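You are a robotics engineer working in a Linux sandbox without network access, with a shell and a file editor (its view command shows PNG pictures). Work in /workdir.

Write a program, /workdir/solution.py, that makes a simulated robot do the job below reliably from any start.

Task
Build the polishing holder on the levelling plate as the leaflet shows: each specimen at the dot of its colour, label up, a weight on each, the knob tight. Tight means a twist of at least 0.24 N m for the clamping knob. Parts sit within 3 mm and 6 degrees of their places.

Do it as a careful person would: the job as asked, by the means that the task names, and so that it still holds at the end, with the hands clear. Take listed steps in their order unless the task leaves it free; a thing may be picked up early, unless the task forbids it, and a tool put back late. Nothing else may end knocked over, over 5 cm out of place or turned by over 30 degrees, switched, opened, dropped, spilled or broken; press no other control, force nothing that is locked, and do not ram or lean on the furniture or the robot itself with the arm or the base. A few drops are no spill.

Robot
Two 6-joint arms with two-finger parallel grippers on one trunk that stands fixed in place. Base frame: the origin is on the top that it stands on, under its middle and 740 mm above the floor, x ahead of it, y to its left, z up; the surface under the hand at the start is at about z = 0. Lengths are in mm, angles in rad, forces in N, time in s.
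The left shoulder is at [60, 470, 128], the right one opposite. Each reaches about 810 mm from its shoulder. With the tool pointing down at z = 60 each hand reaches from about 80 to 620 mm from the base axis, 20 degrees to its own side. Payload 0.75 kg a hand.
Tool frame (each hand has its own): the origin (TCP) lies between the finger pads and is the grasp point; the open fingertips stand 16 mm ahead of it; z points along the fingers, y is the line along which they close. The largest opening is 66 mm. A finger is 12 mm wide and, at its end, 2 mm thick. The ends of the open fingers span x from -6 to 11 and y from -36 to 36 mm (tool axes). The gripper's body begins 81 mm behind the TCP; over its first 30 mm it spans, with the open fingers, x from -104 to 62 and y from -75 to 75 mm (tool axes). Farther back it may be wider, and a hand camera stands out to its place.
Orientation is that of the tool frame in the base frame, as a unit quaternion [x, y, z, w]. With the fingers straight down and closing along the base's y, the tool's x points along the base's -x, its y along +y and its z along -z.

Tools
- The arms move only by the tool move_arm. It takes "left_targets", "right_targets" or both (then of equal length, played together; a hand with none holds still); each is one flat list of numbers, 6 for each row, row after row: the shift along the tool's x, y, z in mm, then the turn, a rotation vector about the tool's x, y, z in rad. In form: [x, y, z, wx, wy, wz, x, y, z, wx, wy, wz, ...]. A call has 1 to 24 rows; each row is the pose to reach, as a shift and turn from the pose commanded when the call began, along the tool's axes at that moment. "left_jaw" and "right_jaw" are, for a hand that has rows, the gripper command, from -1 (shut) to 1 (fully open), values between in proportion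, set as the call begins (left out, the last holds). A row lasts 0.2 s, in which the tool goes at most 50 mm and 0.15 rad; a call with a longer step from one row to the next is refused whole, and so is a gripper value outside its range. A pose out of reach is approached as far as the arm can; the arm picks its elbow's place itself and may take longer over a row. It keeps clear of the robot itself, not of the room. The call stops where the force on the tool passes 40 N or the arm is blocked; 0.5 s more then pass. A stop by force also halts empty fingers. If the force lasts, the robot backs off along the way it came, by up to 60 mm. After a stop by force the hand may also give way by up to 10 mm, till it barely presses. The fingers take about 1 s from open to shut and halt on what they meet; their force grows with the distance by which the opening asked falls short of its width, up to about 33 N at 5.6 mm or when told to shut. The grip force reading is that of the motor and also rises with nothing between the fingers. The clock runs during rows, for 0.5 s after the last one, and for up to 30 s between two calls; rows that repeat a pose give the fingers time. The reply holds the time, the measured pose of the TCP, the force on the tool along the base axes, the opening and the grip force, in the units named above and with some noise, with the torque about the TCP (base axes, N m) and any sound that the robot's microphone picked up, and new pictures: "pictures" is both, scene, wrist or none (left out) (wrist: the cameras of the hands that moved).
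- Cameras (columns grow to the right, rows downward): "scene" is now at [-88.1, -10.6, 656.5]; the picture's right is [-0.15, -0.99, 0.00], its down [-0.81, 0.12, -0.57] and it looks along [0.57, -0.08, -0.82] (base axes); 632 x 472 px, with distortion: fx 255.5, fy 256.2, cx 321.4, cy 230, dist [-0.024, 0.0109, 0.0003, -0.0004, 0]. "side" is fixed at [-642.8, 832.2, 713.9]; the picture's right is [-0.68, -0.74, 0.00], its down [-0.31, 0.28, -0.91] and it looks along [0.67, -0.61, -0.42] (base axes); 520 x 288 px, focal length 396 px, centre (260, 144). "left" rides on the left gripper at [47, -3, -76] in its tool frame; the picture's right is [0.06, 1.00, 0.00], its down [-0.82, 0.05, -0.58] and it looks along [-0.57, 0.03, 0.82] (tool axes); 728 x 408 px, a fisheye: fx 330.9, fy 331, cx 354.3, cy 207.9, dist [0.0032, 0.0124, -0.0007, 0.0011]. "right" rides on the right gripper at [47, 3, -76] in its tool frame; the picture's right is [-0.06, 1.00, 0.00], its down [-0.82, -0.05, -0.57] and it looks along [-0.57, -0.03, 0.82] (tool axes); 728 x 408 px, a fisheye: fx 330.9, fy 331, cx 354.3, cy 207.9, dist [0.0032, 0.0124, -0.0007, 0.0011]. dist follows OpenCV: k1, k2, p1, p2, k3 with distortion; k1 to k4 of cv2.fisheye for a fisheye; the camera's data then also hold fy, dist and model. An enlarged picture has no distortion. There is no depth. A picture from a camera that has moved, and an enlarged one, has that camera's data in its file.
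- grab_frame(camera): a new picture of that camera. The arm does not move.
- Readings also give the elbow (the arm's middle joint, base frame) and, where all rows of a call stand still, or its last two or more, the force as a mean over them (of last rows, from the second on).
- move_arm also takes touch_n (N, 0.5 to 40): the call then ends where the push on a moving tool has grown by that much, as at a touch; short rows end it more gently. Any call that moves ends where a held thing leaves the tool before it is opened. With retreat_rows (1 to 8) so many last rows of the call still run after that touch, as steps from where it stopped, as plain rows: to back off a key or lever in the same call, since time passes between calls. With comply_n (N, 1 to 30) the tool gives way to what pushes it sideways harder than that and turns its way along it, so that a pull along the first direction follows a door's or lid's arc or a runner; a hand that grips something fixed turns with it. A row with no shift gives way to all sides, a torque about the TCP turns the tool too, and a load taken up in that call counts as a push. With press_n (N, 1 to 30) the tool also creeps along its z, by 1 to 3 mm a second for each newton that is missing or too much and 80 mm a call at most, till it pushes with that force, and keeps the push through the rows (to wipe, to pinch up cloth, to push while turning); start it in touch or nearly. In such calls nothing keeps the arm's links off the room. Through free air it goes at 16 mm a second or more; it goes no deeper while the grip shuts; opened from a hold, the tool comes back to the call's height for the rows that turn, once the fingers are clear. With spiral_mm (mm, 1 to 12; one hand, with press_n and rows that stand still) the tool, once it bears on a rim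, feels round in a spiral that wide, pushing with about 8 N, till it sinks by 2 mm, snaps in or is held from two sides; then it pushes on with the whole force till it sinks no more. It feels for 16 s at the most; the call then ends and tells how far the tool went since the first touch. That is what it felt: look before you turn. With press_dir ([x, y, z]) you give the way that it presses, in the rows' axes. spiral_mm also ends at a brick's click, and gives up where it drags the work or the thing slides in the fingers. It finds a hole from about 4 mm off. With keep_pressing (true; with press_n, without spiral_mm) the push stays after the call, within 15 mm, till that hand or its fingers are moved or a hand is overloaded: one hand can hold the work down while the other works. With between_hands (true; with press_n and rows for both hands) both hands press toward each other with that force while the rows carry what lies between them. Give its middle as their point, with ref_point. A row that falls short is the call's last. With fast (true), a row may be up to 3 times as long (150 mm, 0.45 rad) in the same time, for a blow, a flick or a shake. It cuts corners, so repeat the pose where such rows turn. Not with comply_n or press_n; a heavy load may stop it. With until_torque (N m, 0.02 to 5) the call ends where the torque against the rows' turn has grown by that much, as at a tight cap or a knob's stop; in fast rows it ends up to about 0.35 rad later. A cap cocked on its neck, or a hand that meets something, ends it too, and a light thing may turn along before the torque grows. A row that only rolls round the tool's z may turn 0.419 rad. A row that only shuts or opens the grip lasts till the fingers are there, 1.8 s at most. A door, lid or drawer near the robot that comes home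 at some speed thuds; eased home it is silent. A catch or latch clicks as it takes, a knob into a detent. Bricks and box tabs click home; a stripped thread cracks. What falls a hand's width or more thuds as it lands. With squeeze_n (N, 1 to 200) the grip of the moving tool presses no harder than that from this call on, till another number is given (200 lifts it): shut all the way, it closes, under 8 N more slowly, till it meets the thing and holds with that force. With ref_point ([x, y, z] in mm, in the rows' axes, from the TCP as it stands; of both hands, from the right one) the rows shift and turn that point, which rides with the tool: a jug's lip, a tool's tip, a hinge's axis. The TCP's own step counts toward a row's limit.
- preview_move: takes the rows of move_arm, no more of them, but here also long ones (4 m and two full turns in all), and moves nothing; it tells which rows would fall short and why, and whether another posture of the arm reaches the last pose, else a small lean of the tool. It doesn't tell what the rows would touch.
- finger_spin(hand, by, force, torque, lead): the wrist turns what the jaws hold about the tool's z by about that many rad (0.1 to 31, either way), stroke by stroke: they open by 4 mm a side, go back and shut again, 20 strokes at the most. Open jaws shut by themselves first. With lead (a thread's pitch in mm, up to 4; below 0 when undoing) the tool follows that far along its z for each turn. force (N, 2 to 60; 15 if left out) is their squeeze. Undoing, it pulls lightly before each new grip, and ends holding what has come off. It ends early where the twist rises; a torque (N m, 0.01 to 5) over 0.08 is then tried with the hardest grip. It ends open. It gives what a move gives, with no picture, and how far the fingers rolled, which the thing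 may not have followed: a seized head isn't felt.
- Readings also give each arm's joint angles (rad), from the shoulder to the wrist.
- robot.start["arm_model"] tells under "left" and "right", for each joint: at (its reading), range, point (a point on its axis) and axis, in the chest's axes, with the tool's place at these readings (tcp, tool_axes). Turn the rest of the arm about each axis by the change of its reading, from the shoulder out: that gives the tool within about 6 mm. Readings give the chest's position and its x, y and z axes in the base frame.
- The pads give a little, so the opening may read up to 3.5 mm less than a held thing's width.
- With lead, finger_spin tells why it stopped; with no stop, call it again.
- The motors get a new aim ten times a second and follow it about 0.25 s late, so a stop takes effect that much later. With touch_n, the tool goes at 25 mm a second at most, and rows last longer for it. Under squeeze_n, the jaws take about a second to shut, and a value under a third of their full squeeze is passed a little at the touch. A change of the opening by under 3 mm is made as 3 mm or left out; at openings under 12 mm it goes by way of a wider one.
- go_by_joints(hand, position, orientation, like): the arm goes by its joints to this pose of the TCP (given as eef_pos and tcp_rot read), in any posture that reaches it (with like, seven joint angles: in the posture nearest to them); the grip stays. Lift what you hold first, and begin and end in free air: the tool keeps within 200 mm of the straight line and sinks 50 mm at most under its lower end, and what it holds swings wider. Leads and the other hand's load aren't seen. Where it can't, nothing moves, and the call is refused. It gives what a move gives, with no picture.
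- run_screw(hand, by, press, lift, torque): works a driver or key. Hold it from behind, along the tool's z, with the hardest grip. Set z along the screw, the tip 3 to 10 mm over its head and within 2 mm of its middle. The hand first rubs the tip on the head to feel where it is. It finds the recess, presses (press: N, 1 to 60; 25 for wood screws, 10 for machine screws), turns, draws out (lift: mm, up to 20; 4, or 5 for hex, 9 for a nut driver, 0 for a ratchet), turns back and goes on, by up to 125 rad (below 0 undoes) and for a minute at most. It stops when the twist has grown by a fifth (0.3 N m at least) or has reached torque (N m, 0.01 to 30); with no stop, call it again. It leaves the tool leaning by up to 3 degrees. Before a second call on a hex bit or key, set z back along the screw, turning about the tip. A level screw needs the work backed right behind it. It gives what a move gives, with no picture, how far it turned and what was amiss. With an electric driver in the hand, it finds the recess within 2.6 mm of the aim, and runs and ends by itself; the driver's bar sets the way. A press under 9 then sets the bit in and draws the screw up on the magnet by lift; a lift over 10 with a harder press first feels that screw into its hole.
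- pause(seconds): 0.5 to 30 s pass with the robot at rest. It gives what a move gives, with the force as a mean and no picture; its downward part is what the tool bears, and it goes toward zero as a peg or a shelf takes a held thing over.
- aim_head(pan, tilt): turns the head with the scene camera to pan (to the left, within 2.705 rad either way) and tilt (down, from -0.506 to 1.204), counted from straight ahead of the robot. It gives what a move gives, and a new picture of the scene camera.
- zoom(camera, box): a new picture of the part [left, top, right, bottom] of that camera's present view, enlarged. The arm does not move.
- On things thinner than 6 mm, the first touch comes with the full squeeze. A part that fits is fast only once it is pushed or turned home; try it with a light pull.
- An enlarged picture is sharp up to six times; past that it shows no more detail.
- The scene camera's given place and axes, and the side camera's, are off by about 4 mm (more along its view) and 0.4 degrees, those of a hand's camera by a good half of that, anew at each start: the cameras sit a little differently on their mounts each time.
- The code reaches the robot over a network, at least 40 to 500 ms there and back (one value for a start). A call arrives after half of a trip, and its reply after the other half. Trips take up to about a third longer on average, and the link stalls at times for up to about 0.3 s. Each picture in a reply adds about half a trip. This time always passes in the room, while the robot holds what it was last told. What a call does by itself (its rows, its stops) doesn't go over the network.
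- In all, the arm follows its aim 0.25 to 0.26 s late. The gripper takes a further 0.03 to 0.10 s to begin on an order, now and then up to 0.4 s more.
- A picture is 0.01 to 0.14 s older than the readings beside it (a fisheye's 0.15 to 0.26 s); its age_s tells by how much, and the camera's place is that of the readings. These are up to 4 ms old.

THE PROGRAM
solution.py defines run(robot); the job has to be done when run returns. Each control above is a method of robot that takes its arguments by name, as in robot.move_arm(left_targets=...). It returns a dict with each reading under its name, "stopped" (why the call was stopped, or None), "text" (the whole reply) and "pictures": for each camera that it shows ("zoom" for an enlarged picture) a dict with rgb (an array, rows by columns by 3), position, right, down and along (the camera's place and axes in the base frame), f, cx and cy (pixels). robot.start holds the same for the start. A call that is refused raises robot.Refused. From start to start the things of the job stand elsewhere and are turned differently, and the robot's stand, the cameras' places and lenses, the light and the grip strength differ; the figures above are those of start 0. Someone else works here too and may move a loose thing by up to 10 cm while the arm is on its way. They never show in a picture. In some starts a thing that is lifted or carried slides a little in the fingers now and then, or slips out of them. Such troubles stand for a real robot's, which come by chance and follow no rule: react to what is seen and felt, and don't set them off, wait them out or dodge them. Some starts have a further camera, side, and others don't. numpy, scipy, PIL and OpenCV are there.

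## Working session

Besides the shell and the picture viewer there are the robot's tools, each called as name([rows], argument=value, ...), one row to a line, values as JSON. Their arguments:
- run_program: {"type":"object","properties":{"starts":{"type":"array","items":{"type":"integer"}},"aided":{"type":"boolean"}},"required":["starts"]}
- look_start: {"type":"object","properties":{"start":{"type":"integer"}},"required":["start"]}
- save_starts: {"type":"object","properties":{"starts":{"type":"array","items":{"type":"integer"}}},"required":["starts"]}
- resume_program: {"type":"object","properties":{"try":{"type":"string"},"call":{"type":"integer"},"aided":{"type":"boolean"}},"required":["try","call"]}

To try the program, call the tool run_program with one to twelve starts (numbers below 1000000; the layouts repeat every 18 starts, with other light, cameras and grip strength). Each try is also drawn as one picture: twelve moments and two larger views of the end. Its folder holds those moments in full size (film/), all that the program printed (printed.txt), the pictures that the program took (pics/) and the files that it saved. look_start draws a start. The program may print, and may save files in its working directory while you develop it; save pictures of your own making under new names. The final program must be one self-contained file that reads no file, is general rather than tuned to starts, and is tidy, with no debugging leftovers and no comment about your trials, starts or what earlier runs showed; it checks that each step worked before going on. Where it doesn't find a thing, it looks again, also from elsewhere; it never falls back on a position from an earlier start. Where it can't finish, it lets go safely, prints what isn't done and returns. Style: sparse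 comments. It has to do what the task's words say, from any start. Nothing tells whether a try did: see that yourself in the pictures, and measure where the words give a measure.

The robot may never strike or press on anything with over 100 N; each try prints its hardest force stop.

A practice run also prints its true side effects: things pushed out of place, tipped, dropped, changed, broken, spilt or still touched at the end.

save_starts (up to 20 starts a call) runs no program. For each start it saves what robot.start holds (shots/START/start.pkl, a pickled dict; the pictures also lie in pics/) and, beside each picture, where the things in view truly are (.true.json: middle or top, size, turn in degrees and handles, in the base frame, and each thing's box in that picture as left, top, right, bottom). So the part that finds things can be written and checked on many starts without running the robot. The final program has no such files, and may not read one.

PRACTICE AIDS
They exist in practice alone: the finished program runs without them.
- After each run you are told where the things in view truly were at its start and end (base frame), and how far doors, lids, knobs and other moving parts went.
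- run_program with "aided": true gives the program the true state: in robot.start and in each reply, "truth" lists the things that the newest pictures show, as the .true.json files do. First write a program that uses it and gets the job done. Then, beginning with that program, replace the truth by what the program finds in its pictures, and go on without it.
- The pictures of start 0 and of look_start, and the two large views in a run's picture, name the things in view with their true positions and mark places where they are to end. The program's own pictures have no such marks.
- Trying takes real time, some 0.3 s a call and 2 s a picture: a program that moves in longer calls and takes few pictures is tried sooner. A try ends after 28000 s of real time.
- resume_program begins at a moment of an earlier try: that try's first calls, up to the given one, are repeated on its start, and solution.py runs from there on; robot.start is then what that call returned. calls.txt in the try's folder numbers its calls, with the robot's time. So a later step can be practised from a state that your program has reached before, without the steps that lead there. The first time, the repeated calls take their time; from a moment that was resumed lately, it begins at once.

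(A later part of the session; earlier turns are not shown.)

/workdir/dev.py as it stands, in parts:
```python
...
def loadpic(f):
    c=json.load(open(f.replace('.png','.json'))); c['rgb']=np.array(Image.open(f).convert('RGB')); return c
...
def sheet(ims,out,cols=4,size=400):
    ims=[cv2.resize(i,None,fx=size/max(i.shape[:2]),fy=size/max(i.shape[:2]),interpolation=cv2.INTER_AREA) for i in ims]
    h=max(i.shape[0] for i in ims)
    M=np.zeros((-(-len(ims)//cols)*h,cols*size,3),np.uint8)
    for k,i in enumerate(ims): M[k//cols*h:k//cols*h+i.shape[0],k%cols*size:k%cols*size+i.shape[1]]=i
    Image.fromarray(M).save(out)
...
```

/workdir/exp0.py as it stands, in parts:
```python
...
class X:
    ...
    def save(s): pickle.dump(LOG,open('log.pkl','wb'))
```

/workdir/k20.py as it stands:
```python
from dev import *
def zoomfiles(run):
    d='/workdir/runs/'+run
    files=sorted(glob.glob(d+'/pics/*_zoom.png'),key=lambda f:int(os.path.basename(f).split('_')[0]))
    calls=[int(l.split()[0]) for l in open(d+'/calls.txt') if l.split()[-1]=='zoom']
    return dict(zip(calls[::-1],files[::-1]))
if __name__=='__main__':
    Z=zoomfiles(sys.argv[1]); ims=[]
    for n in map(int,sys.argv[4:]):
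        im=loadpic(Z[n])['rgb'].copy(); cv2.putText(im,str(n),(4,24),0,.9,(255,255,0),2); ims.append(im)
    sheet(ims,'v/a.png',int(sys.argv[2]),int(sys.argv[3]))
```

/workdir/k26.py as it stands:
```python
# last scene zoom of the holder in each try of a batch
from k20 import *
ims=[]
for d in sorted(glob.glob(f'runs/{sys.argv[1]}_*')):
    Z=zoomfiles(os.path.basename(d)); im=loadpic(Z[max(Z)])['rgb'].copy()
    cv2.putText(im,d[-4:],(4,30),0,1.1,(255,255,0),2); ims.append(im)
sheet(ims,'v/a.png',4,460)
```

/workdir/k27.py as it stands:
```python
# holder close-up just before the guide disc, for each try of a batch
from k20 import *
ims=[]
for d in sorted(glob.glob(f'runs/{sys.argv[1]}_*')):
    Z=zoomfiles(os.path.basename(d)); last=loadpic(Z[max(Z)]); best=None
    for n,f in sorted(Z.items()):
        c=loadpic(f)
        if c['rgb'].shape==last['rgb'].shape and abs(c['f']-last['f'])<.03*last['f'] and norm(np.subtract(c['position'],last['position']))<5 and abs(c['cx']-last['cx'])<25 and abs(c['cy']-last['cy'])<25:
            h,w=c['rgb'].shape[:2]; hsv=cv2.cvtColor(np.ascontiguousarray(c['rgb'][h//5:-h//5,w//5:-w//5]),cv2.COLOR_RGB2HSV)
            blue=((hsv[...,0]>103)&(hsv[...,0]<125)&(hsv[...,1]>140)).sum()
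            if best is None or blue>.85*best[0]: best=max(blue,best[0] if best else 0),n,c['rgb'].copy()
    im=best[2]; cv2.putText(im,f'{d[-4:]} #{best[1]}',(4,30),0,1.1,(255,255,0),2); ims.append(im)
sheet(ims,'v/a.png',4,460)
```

View /workdir/v/a.png

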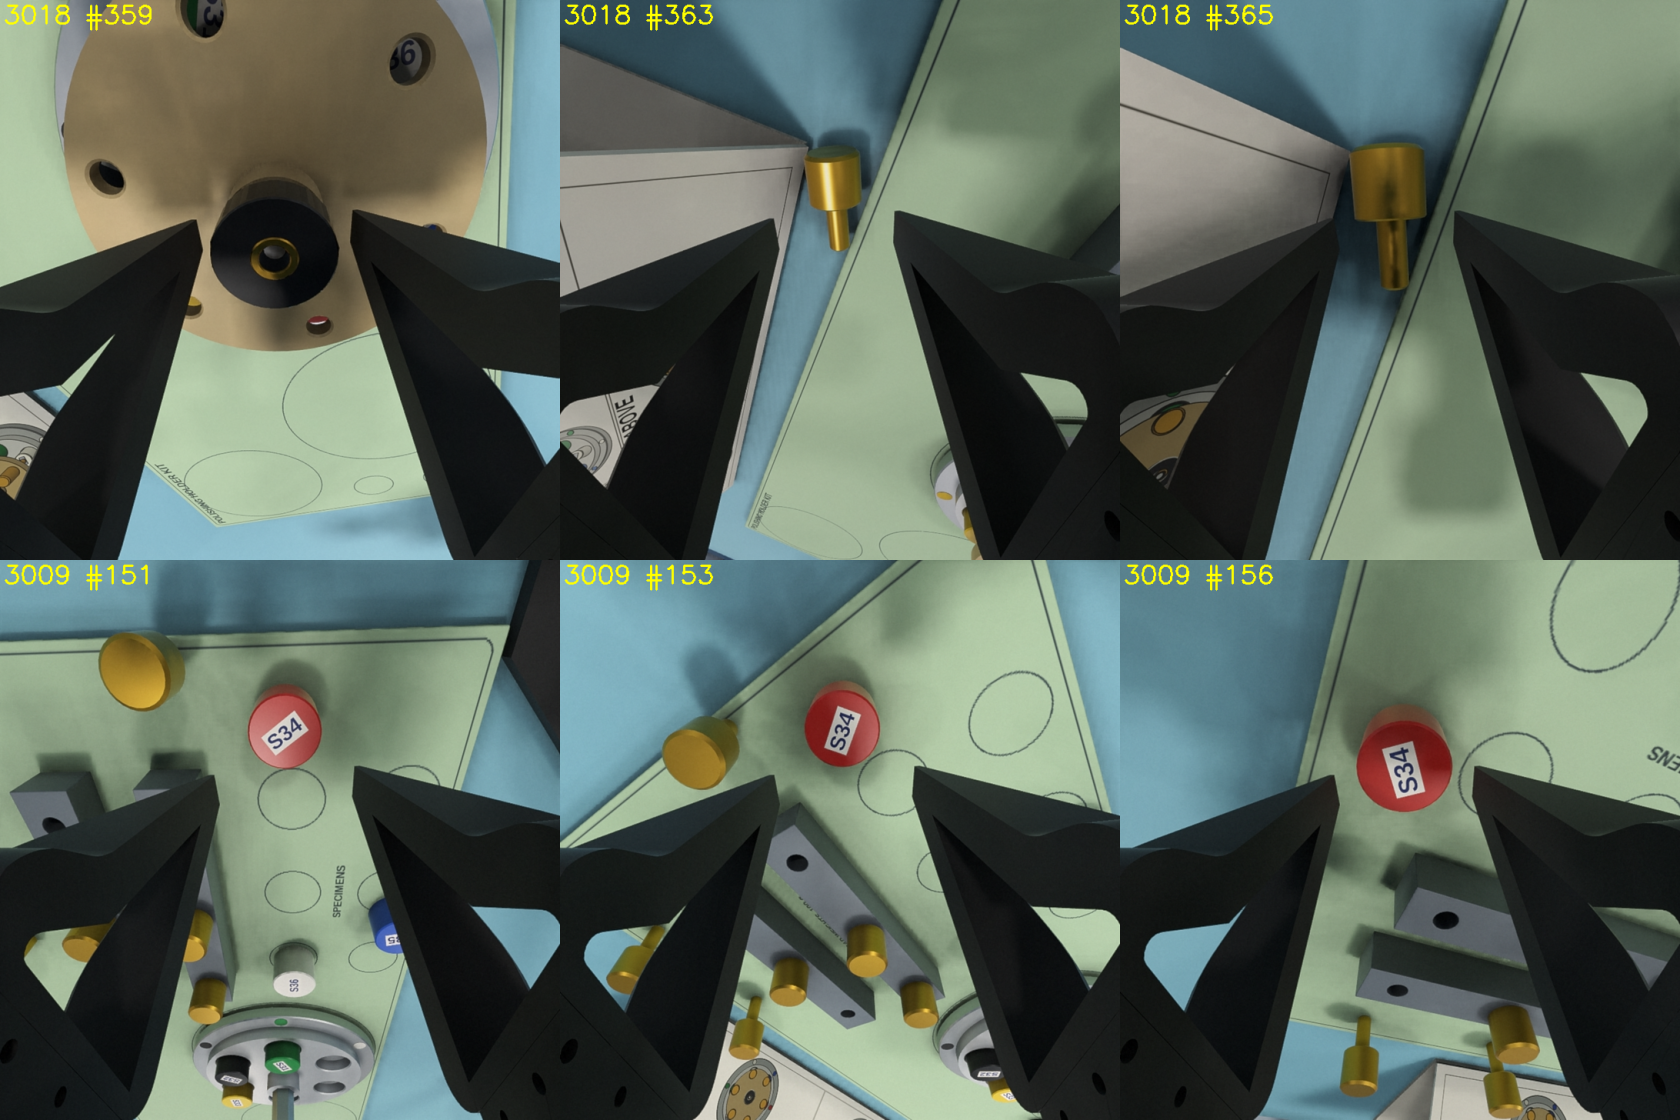

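```bash
cd /workdir; export OMP_NUM_THREADS=1; sed -n 162,185p runs/044_start3009/calls.txt | tr '\n' ';'; echo; python3 - <<'E'
from k20 import *
ims=[]
run='044_start3009'; Z=zoomfiles(run)
wide=[m for m in sorted(Z) if m in (58,162)]
hand=[m for m in sorted(Z) if m>162 and loadpic(Z[m])['rgb'].shape[:2]==(728,728)][:2]
for m in wide+hand:
    im=loadpic(Z[m])['rgb'].copy(); cv2.putText(im,f'{run[-4:]} #{m}',(4,30),0,1.1,(255,255,0),2); ims.append(im)
sheet(ims,'v/a.png',2,760)
E
```

```text
162 321.5 s zoom;163 322.5 s zoom;164 323.2 s zoom;165 323.9 s zoom;166 325.9 s zoom;167 328.3 s zoom;168 329.4 s zoom;169 330.2 s zoom;170 333.2 s zoom;171 334.9 s zoom;172 338.4 s move_arm;173 338.7 s zoom;174 343.3 s move_arm;175 343.7 s zoom;176 346.3 s move_arm;177 346.7 s zoom;178 349.3 s move_arm;179 350.6 s move_arm;180 353.1 s move_arm;181 359.1 s move_arm;182 360.6 s move_arm;183 361.0 s zoom;184 363.6 s move_arm;185 364.0 s zoom;
```

View /workdir/v/a.png

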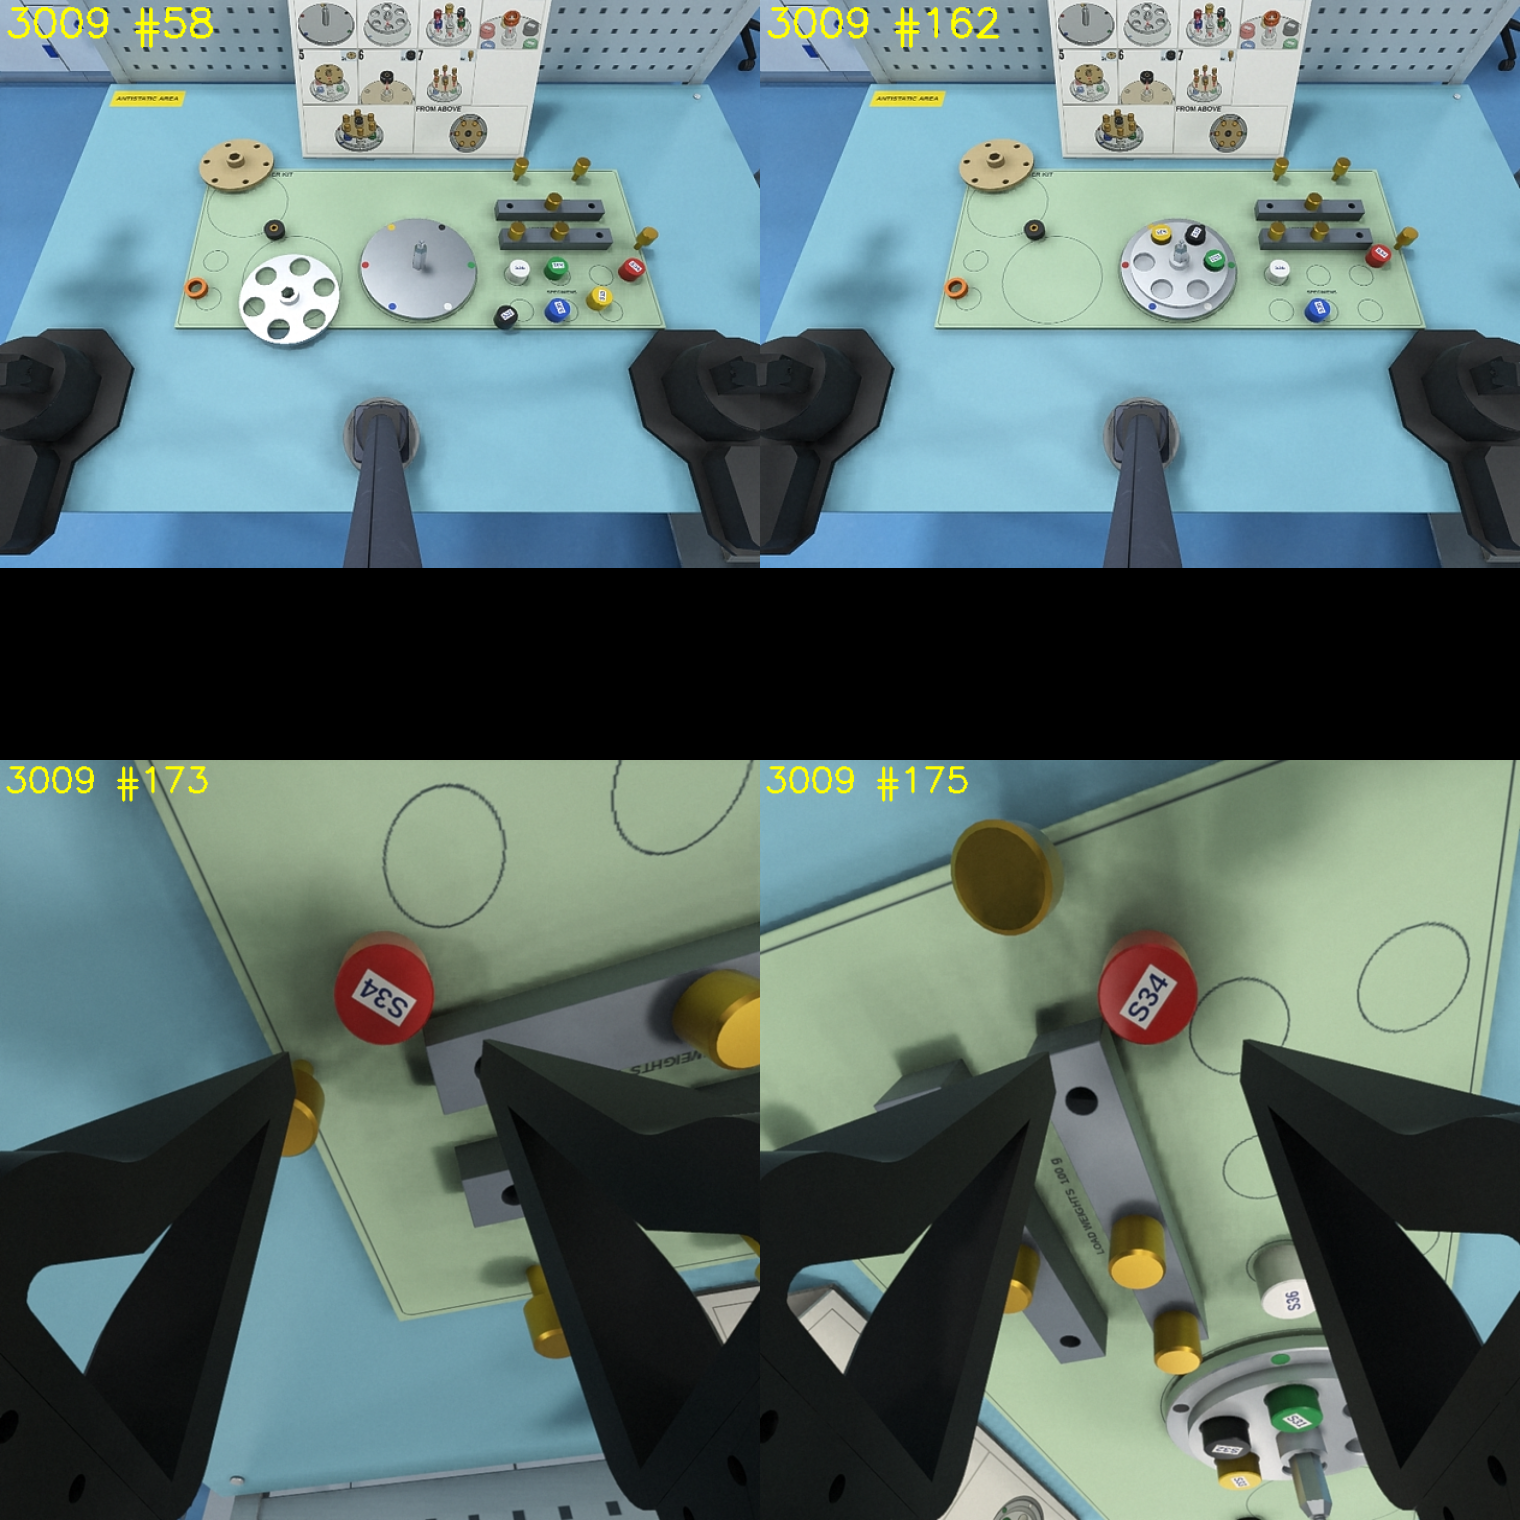

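run_program(starts=[3006,3010,3011,3015,3022,3023])

```text
start 3006: the program ran to its end; ended at 843 s after 465 calls; force stops 0; side effects: none; picture: runs/045_start3006/film.png
truly, at the start (base frame, mm): specimen disc middle [253.0, 95.0, 20.0], turned -90.0 degrees; guide disc middle [476.0, 194.0, 19.0], turned -10.0 degrees; spacer ring middle [187.0, 243.0, 14.0], turned 102.0 degrees; green specimen middle [241.0, -344.0, 20.0], turned -94.0 degrees; load weight middle [320.0, -270.0, 32.0], turned -90.0 degrees; black specimen middle [66.0, -125.0, 12.0], turned -125.0 degrees; load weight middle [320.0, -340.0, 32.0], turned -90.0 degrees; yellow specimen middle [94.0, -267.0, 12.0], turned -125.0 degrees; load weight middle [309.0, -462.0, 31.0], turned -19.0 degrees; red specimen middle [229.0, -463.0, 20.0], turned 69.0 degrees; load weight middle [369.0, -244.0, 32.0], turned 12.0 degrees; blue specimen middle [175.0, -323.0, 20.0], turned -101.0 degrees; load weight middle [380.0, -340.0, 32.0], turned -90.0 degrees; white specimen middle [258.0, -270.0, 20.0], turned -90.0 degrees; load weight middle [348.0, -408.0, 31.0], turned -169.0 degrees; clamping knob middle [291.0, 262.0, 17.0], turned 83.0 degrees
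truly, at the end (base frame, mm): specimen disc middle [270.0, -111.0, 32.0], turned -90.0 degrees; guide disc middle [270.0, -110.0, 67.0], turned -30.0 degrees; spacer ring middle [270.0, -111.0, 50.0], turned 41.0 degrees; green specimen middle [270.0, -166.0, 32.0], turned -63.0 degrees; load weight middle [221.0, -82.0, 67.0], turned -95.0 degrees; black specimen middle [319.0, -139.0, 32.0], turned -105.0 degrees; load weight middle [319.0, -83.0, 67.0], turned 24.0 degrees; yellow specimen middle [319.0, -82.0, 32.0], turned -59.0 degrees; load weight middle [270.0, -166.0, 67.0], turned 46.0 degrees; red specimen middle [270.0, -54.0, 32.0], turned -4.0 degrees; load weight middle [318.0, -139.0, 67.0], turned 41.0 degrees; blue specimen middle [221.0, -82.0, 32.0], turned -132.0 degrees; load weight middle [221.0, -138.0, 67.0], turned -53.0 degrees; white specimen middle [222.0, -139.0, 32.0], turned -65.0 degrees; load weight middle [270.0, -54.0, 67.0], turned 159.0 degrees; clamping knob middle [270.0, -110.0, 87.0], turned -112.0 degrees
The holder is built.

start 3010: the program ran to its end; ended at 908 s after 468 calls; force stops 0; side effects: none; picture: runs/045_start3010/film.png
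truly, at the start (base frame, mm): specimen disc middle [253.0, 195.0, 20.0], turned -90.0 degrees; guide disc middle [462.0, 330.0, 19.0], turned 167.0 degrees; spacer ring middle [268.0, 376.0, 12.0], turned 8.0 degrees; green specimen middle [246.0, -228.0, 20.0], turned -56.0 degrees; load weight middle [320.0, -170.0, 32.0], turned -90.0 degrees; black specimen middle [195.0, -170.0, 20.0], turned -90.0 degrees; load weight middle [320.0, -240.0, 32.0], turned -90.0 degrees; yellow specimen middle [200.0, -357.0, 20.0], turned -163.0 degrees; load weight middle [320.0, -310.0, 32.0], turned -90.0 degrees; red specimen middle [254.0, -384.0, 20.0], turned 94.0 degrees; load weight middle [460.0, -199.0, 31.0], turned -154.0 degrees; blue specimen middle [195.0, -267.0, 20.0], turned -91.0 degrees; load weight middle [452.0, -292.0, 31.0], turned 68.0 degrees; white specimen middle [263.0, -140.0, 20.0], turned 106.0 degrees; load weight middle [466.0, -347.0, 31.0], turned 130.0 degrees; clamping knob middle [285.0, 325.0, 17.0], turned -90.0 degrees
truly, at the end (base frame, mm): specimen disc middle [270.0, -11.0, 32.0], turned -90.0 degrees; guide disc middle [270.0, -10.0, 67.0], turned 90.0 degrees; spacer ring middle [270.0, -11.0, 50.0], turned -69.0 degrees; green specimen middle [270.0, -66.0, 32.0], turned -57.0 degrees; load weight middle [271.0, 46.0, 67.0], turned 44.0 degrees; black specimen middle [318.0, -39.0, 32.0], turned -51.0 degrees; load weight middle [319.0, 18.0, 67.0], turned 53.0 degrees; yellow specimen middle [319.0, 18.0, 32.0], turned -55.0 degrees; load weight middle [318.0, -39.0, 67.0], turned -47.0 degrees; red specimen middle [270.0, 46.0, 32.0], turned -11.0 degrees; load weight middle [221.0, 17.0, 67.0], turned -142.0 degrees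; blue specimen middle [221.0, 18.0, 32.0], turned -114.0 degrees; load weight middle [221.0, -38.0, 67.0], turned 123.0 degrees; white specimen middle [221.0, -39.0, 32.0], turned 131.0 degrees; load weight middle [269.0, -67.0, 67.0], turned 167.0 degrees; clamping knob middle [270.0, -10.0, 87.0], turned 166.0 degrees
The holder is built.

start 3011: the program ran to its end; ended at 794 s after 500 calls; force stops 0; side effects: none; picture: runs/045_start3011/film.png
truly, at the start (base frame, mm): specimen disc middle [210.0, 197.0, 20.0], turned 103.0 degrees; guide disc middle [402.0, 327.0, 19.0], turned 109.0 degrees; spacer ring middle [191.0, 361.0, 14.0], turned 153.0 degrees; green specimen middle [254.0, -259.0, 20.0], turned -19.0 degrees; load weight middle [320.0, -170.0, 32.0], turned -90.0 degrees; black specimen middle [170.0, -170.0, 20.0], turned 57.0 degrees; load weight middle [320.0, -240.0, 32.0], turned -90.0 degrees; yellow specimen middle [176.0, -386.0, 20.0], turned 15.0 degrees; load weight middle [330.0, -358.0, 31.0], turned -141.0 degrees; red specimen middle [225.0, -342.0, 20.0], turned -88.0 degrees; load weight middle [408.0, -192.0, 31.0], turned 63.0 degrees; blue specimen middle [154.0, -261.0, 17.0], turned 54.0 degrees; load weight middle [442.0, -287.0, 31.0], turned -31.0 degrees; white specimen middle [258.0, -170.0, 20.0], turned -90.0 degrees; load weight middle [399.0, -370.0, 31.0], turned -80.0 degrees; clamping knob middle [277.0, 376.0, 15.0], turned 58.0 degrees
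truly, at the end (base frame, mm): specimen disc middle [270.0, -10.0, 32.0], turned 90.0 degrees; guide disc middle [270.0, -10.0, 67.0], turned 90.0 degrees; spacer ring middle [270.0, -10.0, 50.0], turned 156.0 degrees; green specimen middle [270.0, -66.0, 32.0], turned -4.0 degrees; load weight middle [318.0, 18.0, 67.0], turned 68.0 degrees; black specimen middle [319.0, -38.0, 32.0], turned 101.0 degrees; load weight middle [221.0, 18.0, 67.0], turned -81.0 degrees; yellow specimen middle [319.0, 18.0, 32.0], turned 139.0 degrees; load weight middle [318.0, -39.0, 67.0], turned -85.0 degrees; red specimen middle [270.0, 46.0, 32.0], turned -170.0 degrees; load weight middle [270.0, 47.0, 67.0], turned -32.0 degrees; blue specimen middle [222.0, 18.0, 32.0], turned 32.0 degrees; load weight middle [269.0, -66.0, 67.0], turned -14.0 degrees; white specimen middle [221.0, -39.0, 32.0], turned -80.0 degrees; load weight middle [221.0, -38.0, 67.0], turned -34.0 degrees; clamping knob middle [270.0, -10.0, 87.0], turned 160.0 degrees
The holder is built.

start 3015: the program ran to its end; ended at 758 s after 453 calls; force stops 0; side effects: none; picture: runs/045_start3015/film.png
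truly, at the start (base frame, mm): specimen disc middle [253.0, 195.0, 20.0], turned -90.0 degrees; guide disc middle [443.0, 351.0, 19.0], turned -158.0 degrees; spacer ring middle [219.0, 375.0, 12.0], turned 138.0 degrees; green specimen middle [258.0, -240.0, 20.0], turned -90.0 degrees; load weight middle [320.0, -170.0, 32.0], turned -90.0 degrees; black specimen middle [77.0, -169.0, 12.0], turned -50.0 degrees; load weight middle [320.0, -240.0, 32.0], turned -90.0 degrees; yellow specimen middle [19.0, -259.0, 12.0], turned -152.0 degrees; load weight middle [338.0, -375.0, 31.0], turned 27.0 degrees; red specimen middle [226.0, -396.0, 18.0], turned -146.0 degrees; load weight middle [380.0, -170.0, 32.0], turned -90.0 degrees; blue specimen middle [202.0, -286.0, 20.0], turned 81.0 degrees; load weight middle [380.0, -240.0, 32.0], turned -90.0 degrees; white specimen middle [273.0, -178.0, 20.0], turned 171.0 degrees; load weight middle [427.0, -342.0, 31.0], turned -51.0 degrees; clamping knob middle [285.0, 325.0, 17.0], turned -90.0 degrees
truly, at the end (base frame, mm): specimen disc middle [270.0, -10.0, 32.0], turned -90.0 degrees; guide disc middle [270.0, -10.0, 67.0], turned 150.0 degrees; spacer ring middle [270.0, -10.0, 50.0], turned 63.0 degrees; green specimen middle [270.0, -67.0, 32.0], turned -76.0 degrees; load weight middle [319.0, 17.0, 67.0], turned 43.0 degrees; black specimen middle [319.0, -39.0, 32.0], turned -34.0 degrees; load weight middle [222.0, 17.0, 67.0], turned -98.0 degrees; yellow specimen middle [319.0, 18.0, 32.0], turned -95.0 degrees; load weight middle [270.0, -66.0, 67.0], turned 61.0 degrees; red specimen middle [271.0, 46.0, 32.0], turned 97.0 degrees; load weight middle [271.0, 46.0, 67.0], turned 32.0 degrees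; blue specimen middle [222.0, 18.0, 32.0], turned 52.0 degrees; load weight middle [319.0, -38.0, 67.0], turned -61.0 degrees; white specimen middle [222.0, -38.0, 32.0], turned -155.0 degrees; load weight middle [221.0, -39.0, 67.0], turned -8.0 degrees; clamping knob middle [270.0, -10.0, 87.0], turned -142.0 degrees
The holder is built.

start 3022: the program ran to its end; ended at 851 s after 486 calls; force stops 0; side effects: none; picture: runs/045_start3022/film.png
truly, at the start (base frame, mm): specimen disc middle [163.0, 201.0, 20.0], turned 77.0 degrees; guide disc middle [389.0, 220.0, 19.0], turned -6.0 degrees; spacer ring middle [205.0, 374.0, 13.0], turned 175.0 degrees; green specimen middle [258.0, -240.0, 20.0], turned -90.0 degrees; load weight middle [320.0, -170.0, 32.0], turned -90.0 degrees; black specimen middle [168.0, -184.0, 20.0], turned 32.0 degrees; load weight middle [320.0, -240.0, 32.0], turned -90.0 degrees; yellow specimen middle [192.0, -354.0, 20.0], turned -177.0 degrees; load weight middle [289.0, -402.0, 23.0], turned -14.0 degrees; red specimen middle [258.0, -310.0, 20.0], turned -90.0 degrees; load weight middle [423.0, -225.0, 31.0], turned -168.0 degrees; blue specimen middle [202.0, -277.0, 20.0], turned -61.0 degrees; load weight middle [426.0, -285.0, 31.0], turned 82.0 degrees; white specimen middle [261.0, -144.0, 20.0], turned -60.0 degrees; load weight middle [355.0, -367.0, 31.0], turned 129.0 degrees; clamping knob middle [283.0, 350.0, 17.0], turned 2.0 degrees
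truly, at the end (base frame, mm): specimen disc middle [270.0, -10.0, 32.0], turned 90.0 degrees; guide disc middle [270.0, -10.0, 67.0], turned -30.0 degrees; spacer ring middle [269.0, -10.0, 50.0], turned -81.0 degrees; green specimen middle [269.0, -67.0, 32.0], turned -86.0 degrees; load weight middle [271.0, 46.0, 67.0], turned 133.0 degrees; black specimen middle [318.0, -39.0, 32.0], turned 66.0 degrees; load weight middle [319.0, 18.0, 67.0], turned 67.0 degrees; yellow specimen middle [319.0, 18.0, 32.0], turned -61.0 degrees; load weight middle [221.0, 18.0, 67.0], turned 15.0 degrees; red specimen middle [271.0, 46.0, 32.0], turned 137.0 degrees; load weight middle [221.0, -38.0, 67.0], turned -117.0 degrees; blue specimen middle [221.0, 18.0, 32.0], turned -93.0 degrees; load weight middle [269.0, -66.0, 67.0], turned 111.0 degrees; white specimen middle [221.0, -38.0, 32.0], turned -32.0 degrees; load weight middle [318.0, -39.0, 67.0], turned -176.0 degrees; clamping knob middle [270.0, -10.0, 87.0], turned -40.0 degrees
The holder is built.

start 3023: the program ran to its end; ended at 967 s after 474 calls; force stops 0; side effects: none; picture: runs/045_start3023/film.png
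truly, at the start (base frame, mm): specimen disc middle [253.0, 195.0, 20.0], turned -90.0 degrees; guide disc middle [425.0, 343.0, 19.0], turned 174.0 degrees; spacer ring middle [72.0, 220.0, 6.0], turned 63.0 degrees; green specimen middle [218.0, -228.0, 20.0], turned -177.0 degrees; load weight middle [320.0, -170.0, 32.0], turned -90.0 degrees; black specimen middle [151.0, -140.0, 16.0], turned -114.0 degrees; load weight middle [320.0, -240.0, 32.0], turned -90.0 degrees; yellow specimen middle [195.0, -310.0, 20.0], turned -90.0 degrees; load weight middle [315.0, -365.0, 31.0], turned -17.0 degrees; red specimen middle [265.0, -338.0, 20.0], turned -115.0 degrees; load weight middle [415.0, -160.0, 31.0], turned -164.0 degrees; blue specimen middle [99.0, -228.0, 12.0], turned 108.0 degrees; load weight middle [380.0, -240.0, 32.0], turned -90.0 degrees; white specimen middle [271.0, -154.0, 20.0], turned 87.0 degrees; load weight middle [440.0, -289.0, 31.0], turned 121.0 degrees; clamping knob middle [227.0, 355.0, 17.0], turned 141.0 degrees
truly, at the end (base frame, mm): specimen disc middle [270.0, -10.0, 32.0], turned -90.0 degrees; guide disc middle [270.0, -10.0, 67.0], turned 150.0 degrees; spacer ring middle [270.0, -11.0, 50.0], turned 87.0 degrees; green specimen middle [269.0, -67.0, 32.0], turned 177.0 degrees; load weight middle [270.0, 46.0, 67.0], turned 143.0 degrees; black specimen middle [318.0, -38.0, 32.0], turned -177.0 degrees; load weight middle [319.0, 18.0, 67.0], turned 46.0 degrees; yellow specimen middle [318.0, 18.0, 32.0], turned 24.0 degrees; load weight middle [221.0, -39.0, 67.0], turned 27.0 degrees; red specimen middle [269.0, 46.0, 32.0], turned 136.0 degrees; load weight middle [221.0, 17.0, 67.0], turned -165.0 degrees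; blue specimen middle [221.0, 18.0, 32.0], turned 69.0 degrees; load weight middle [318.0, -39.0, 67.0], turned -45.0 degrees; white specimen middle [222.0, -39.0, 32.0], turned 143.0 degrees; load weight middle [269.0, -67.0, 67.0], turned 169.0 degrees; clamping knob middle [270.0, -10.0, 87.0], turned 115.0 degrees
The holder is built.
```

```bash
cd /workdir; export OMP_NUM_THREADS=1; cmp solution.py /tmp/solution_final_044.py && cmp solution.py runs/045_start3023/solution.py && echo same; grep -nE "open\(|pickle|truth|trace|start ?[0-9]" solution.py; python3 k27.py 045; cp v/a.png v/pre.png; python3 k26.py 045; python3 - <<'E'
from PIL import Image
a,b=Image.open('v/pre.png'),Image.open('v/a.png')
c=Image.new('RGB',(a.width,a.height+b.height)); c.paste(a,(0,0)); c.paste(b,(0,a.height)); c.save('v/both.png'); print(c.size)
E
```

```text
same
(1840, 1376)
```

View /workdir/v/both.png

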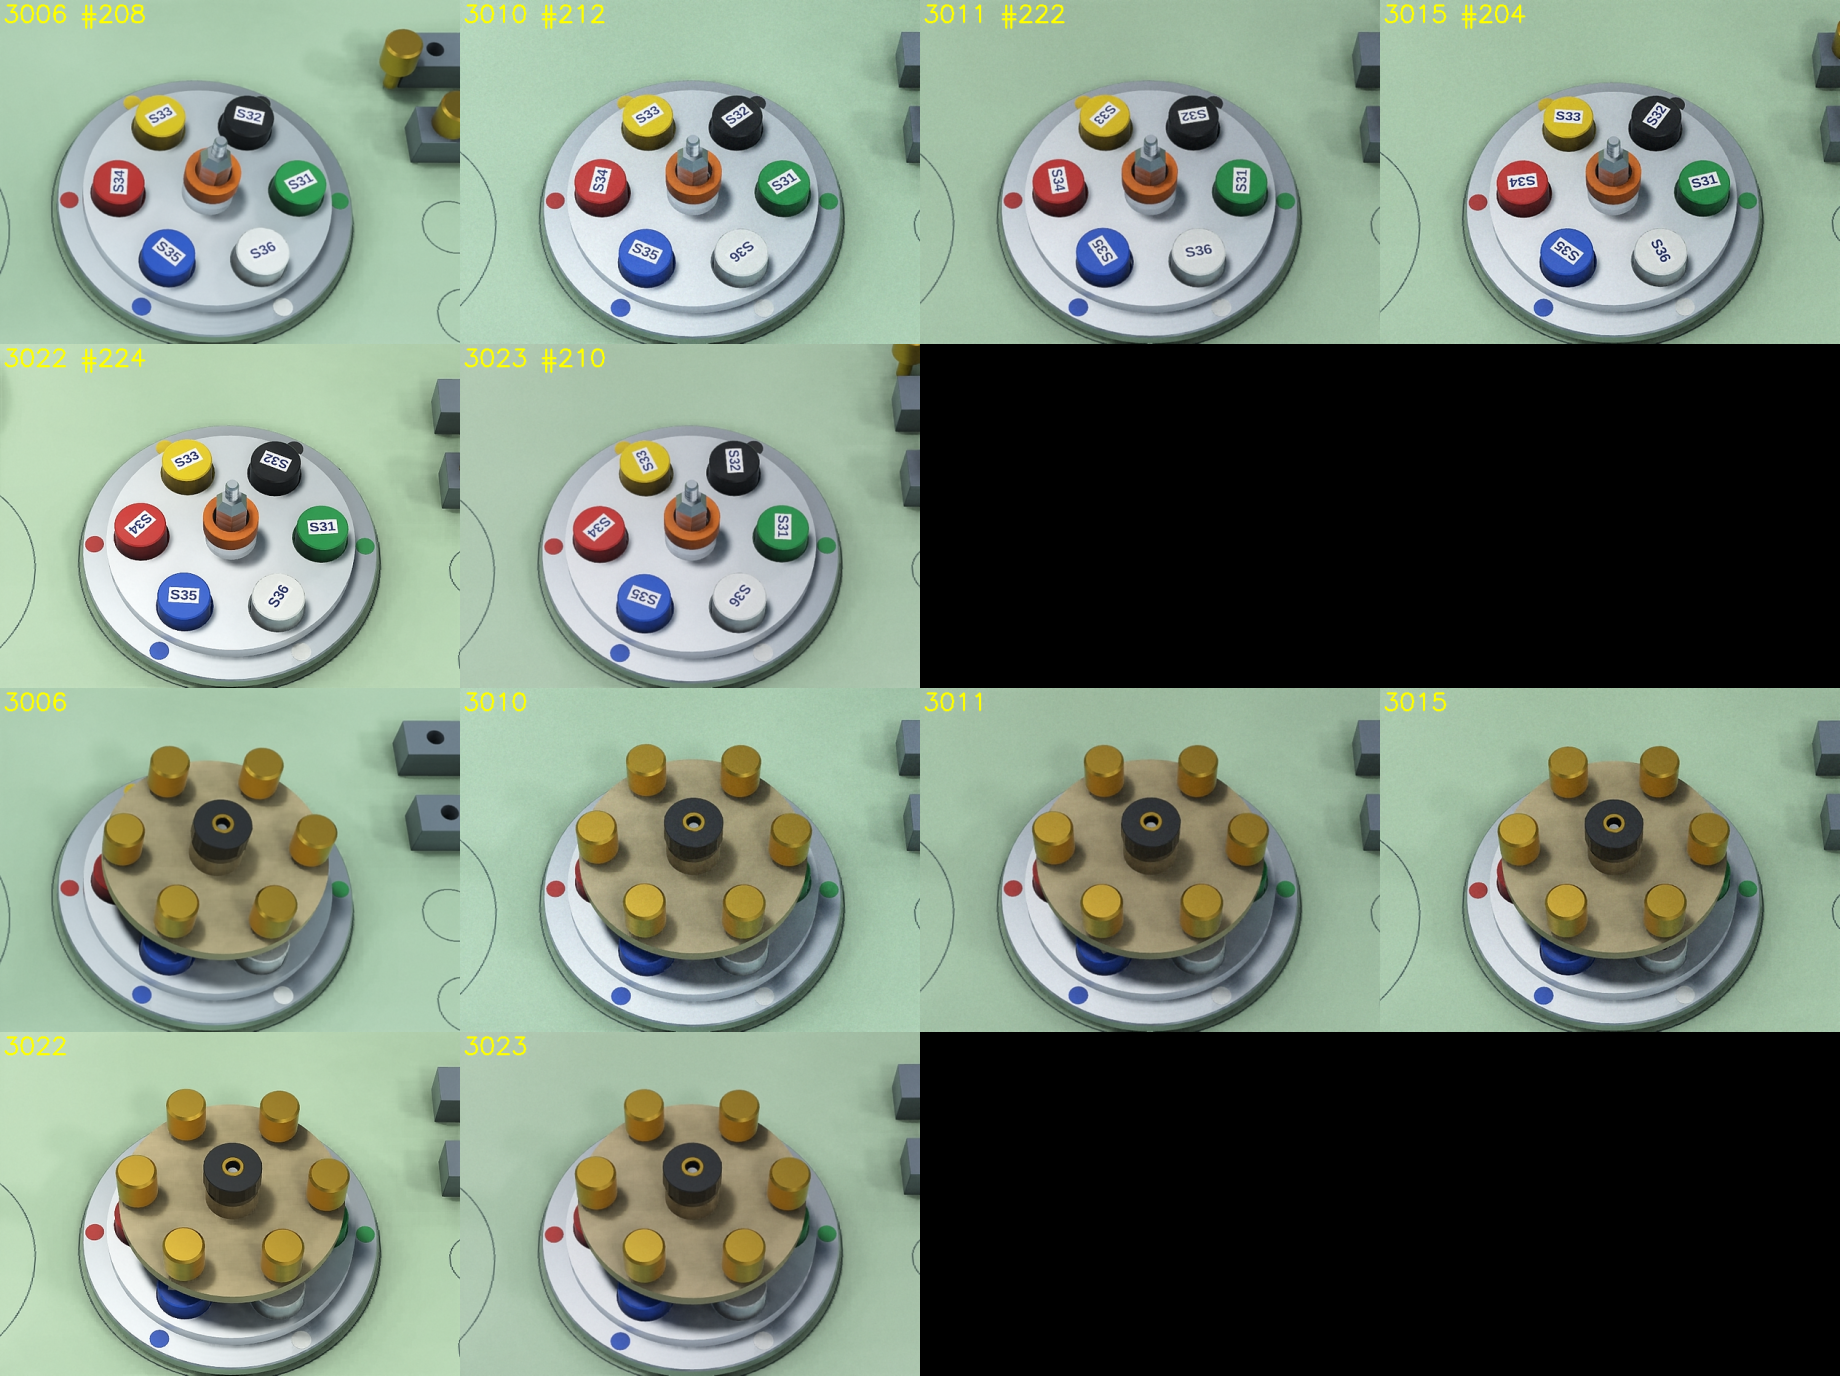

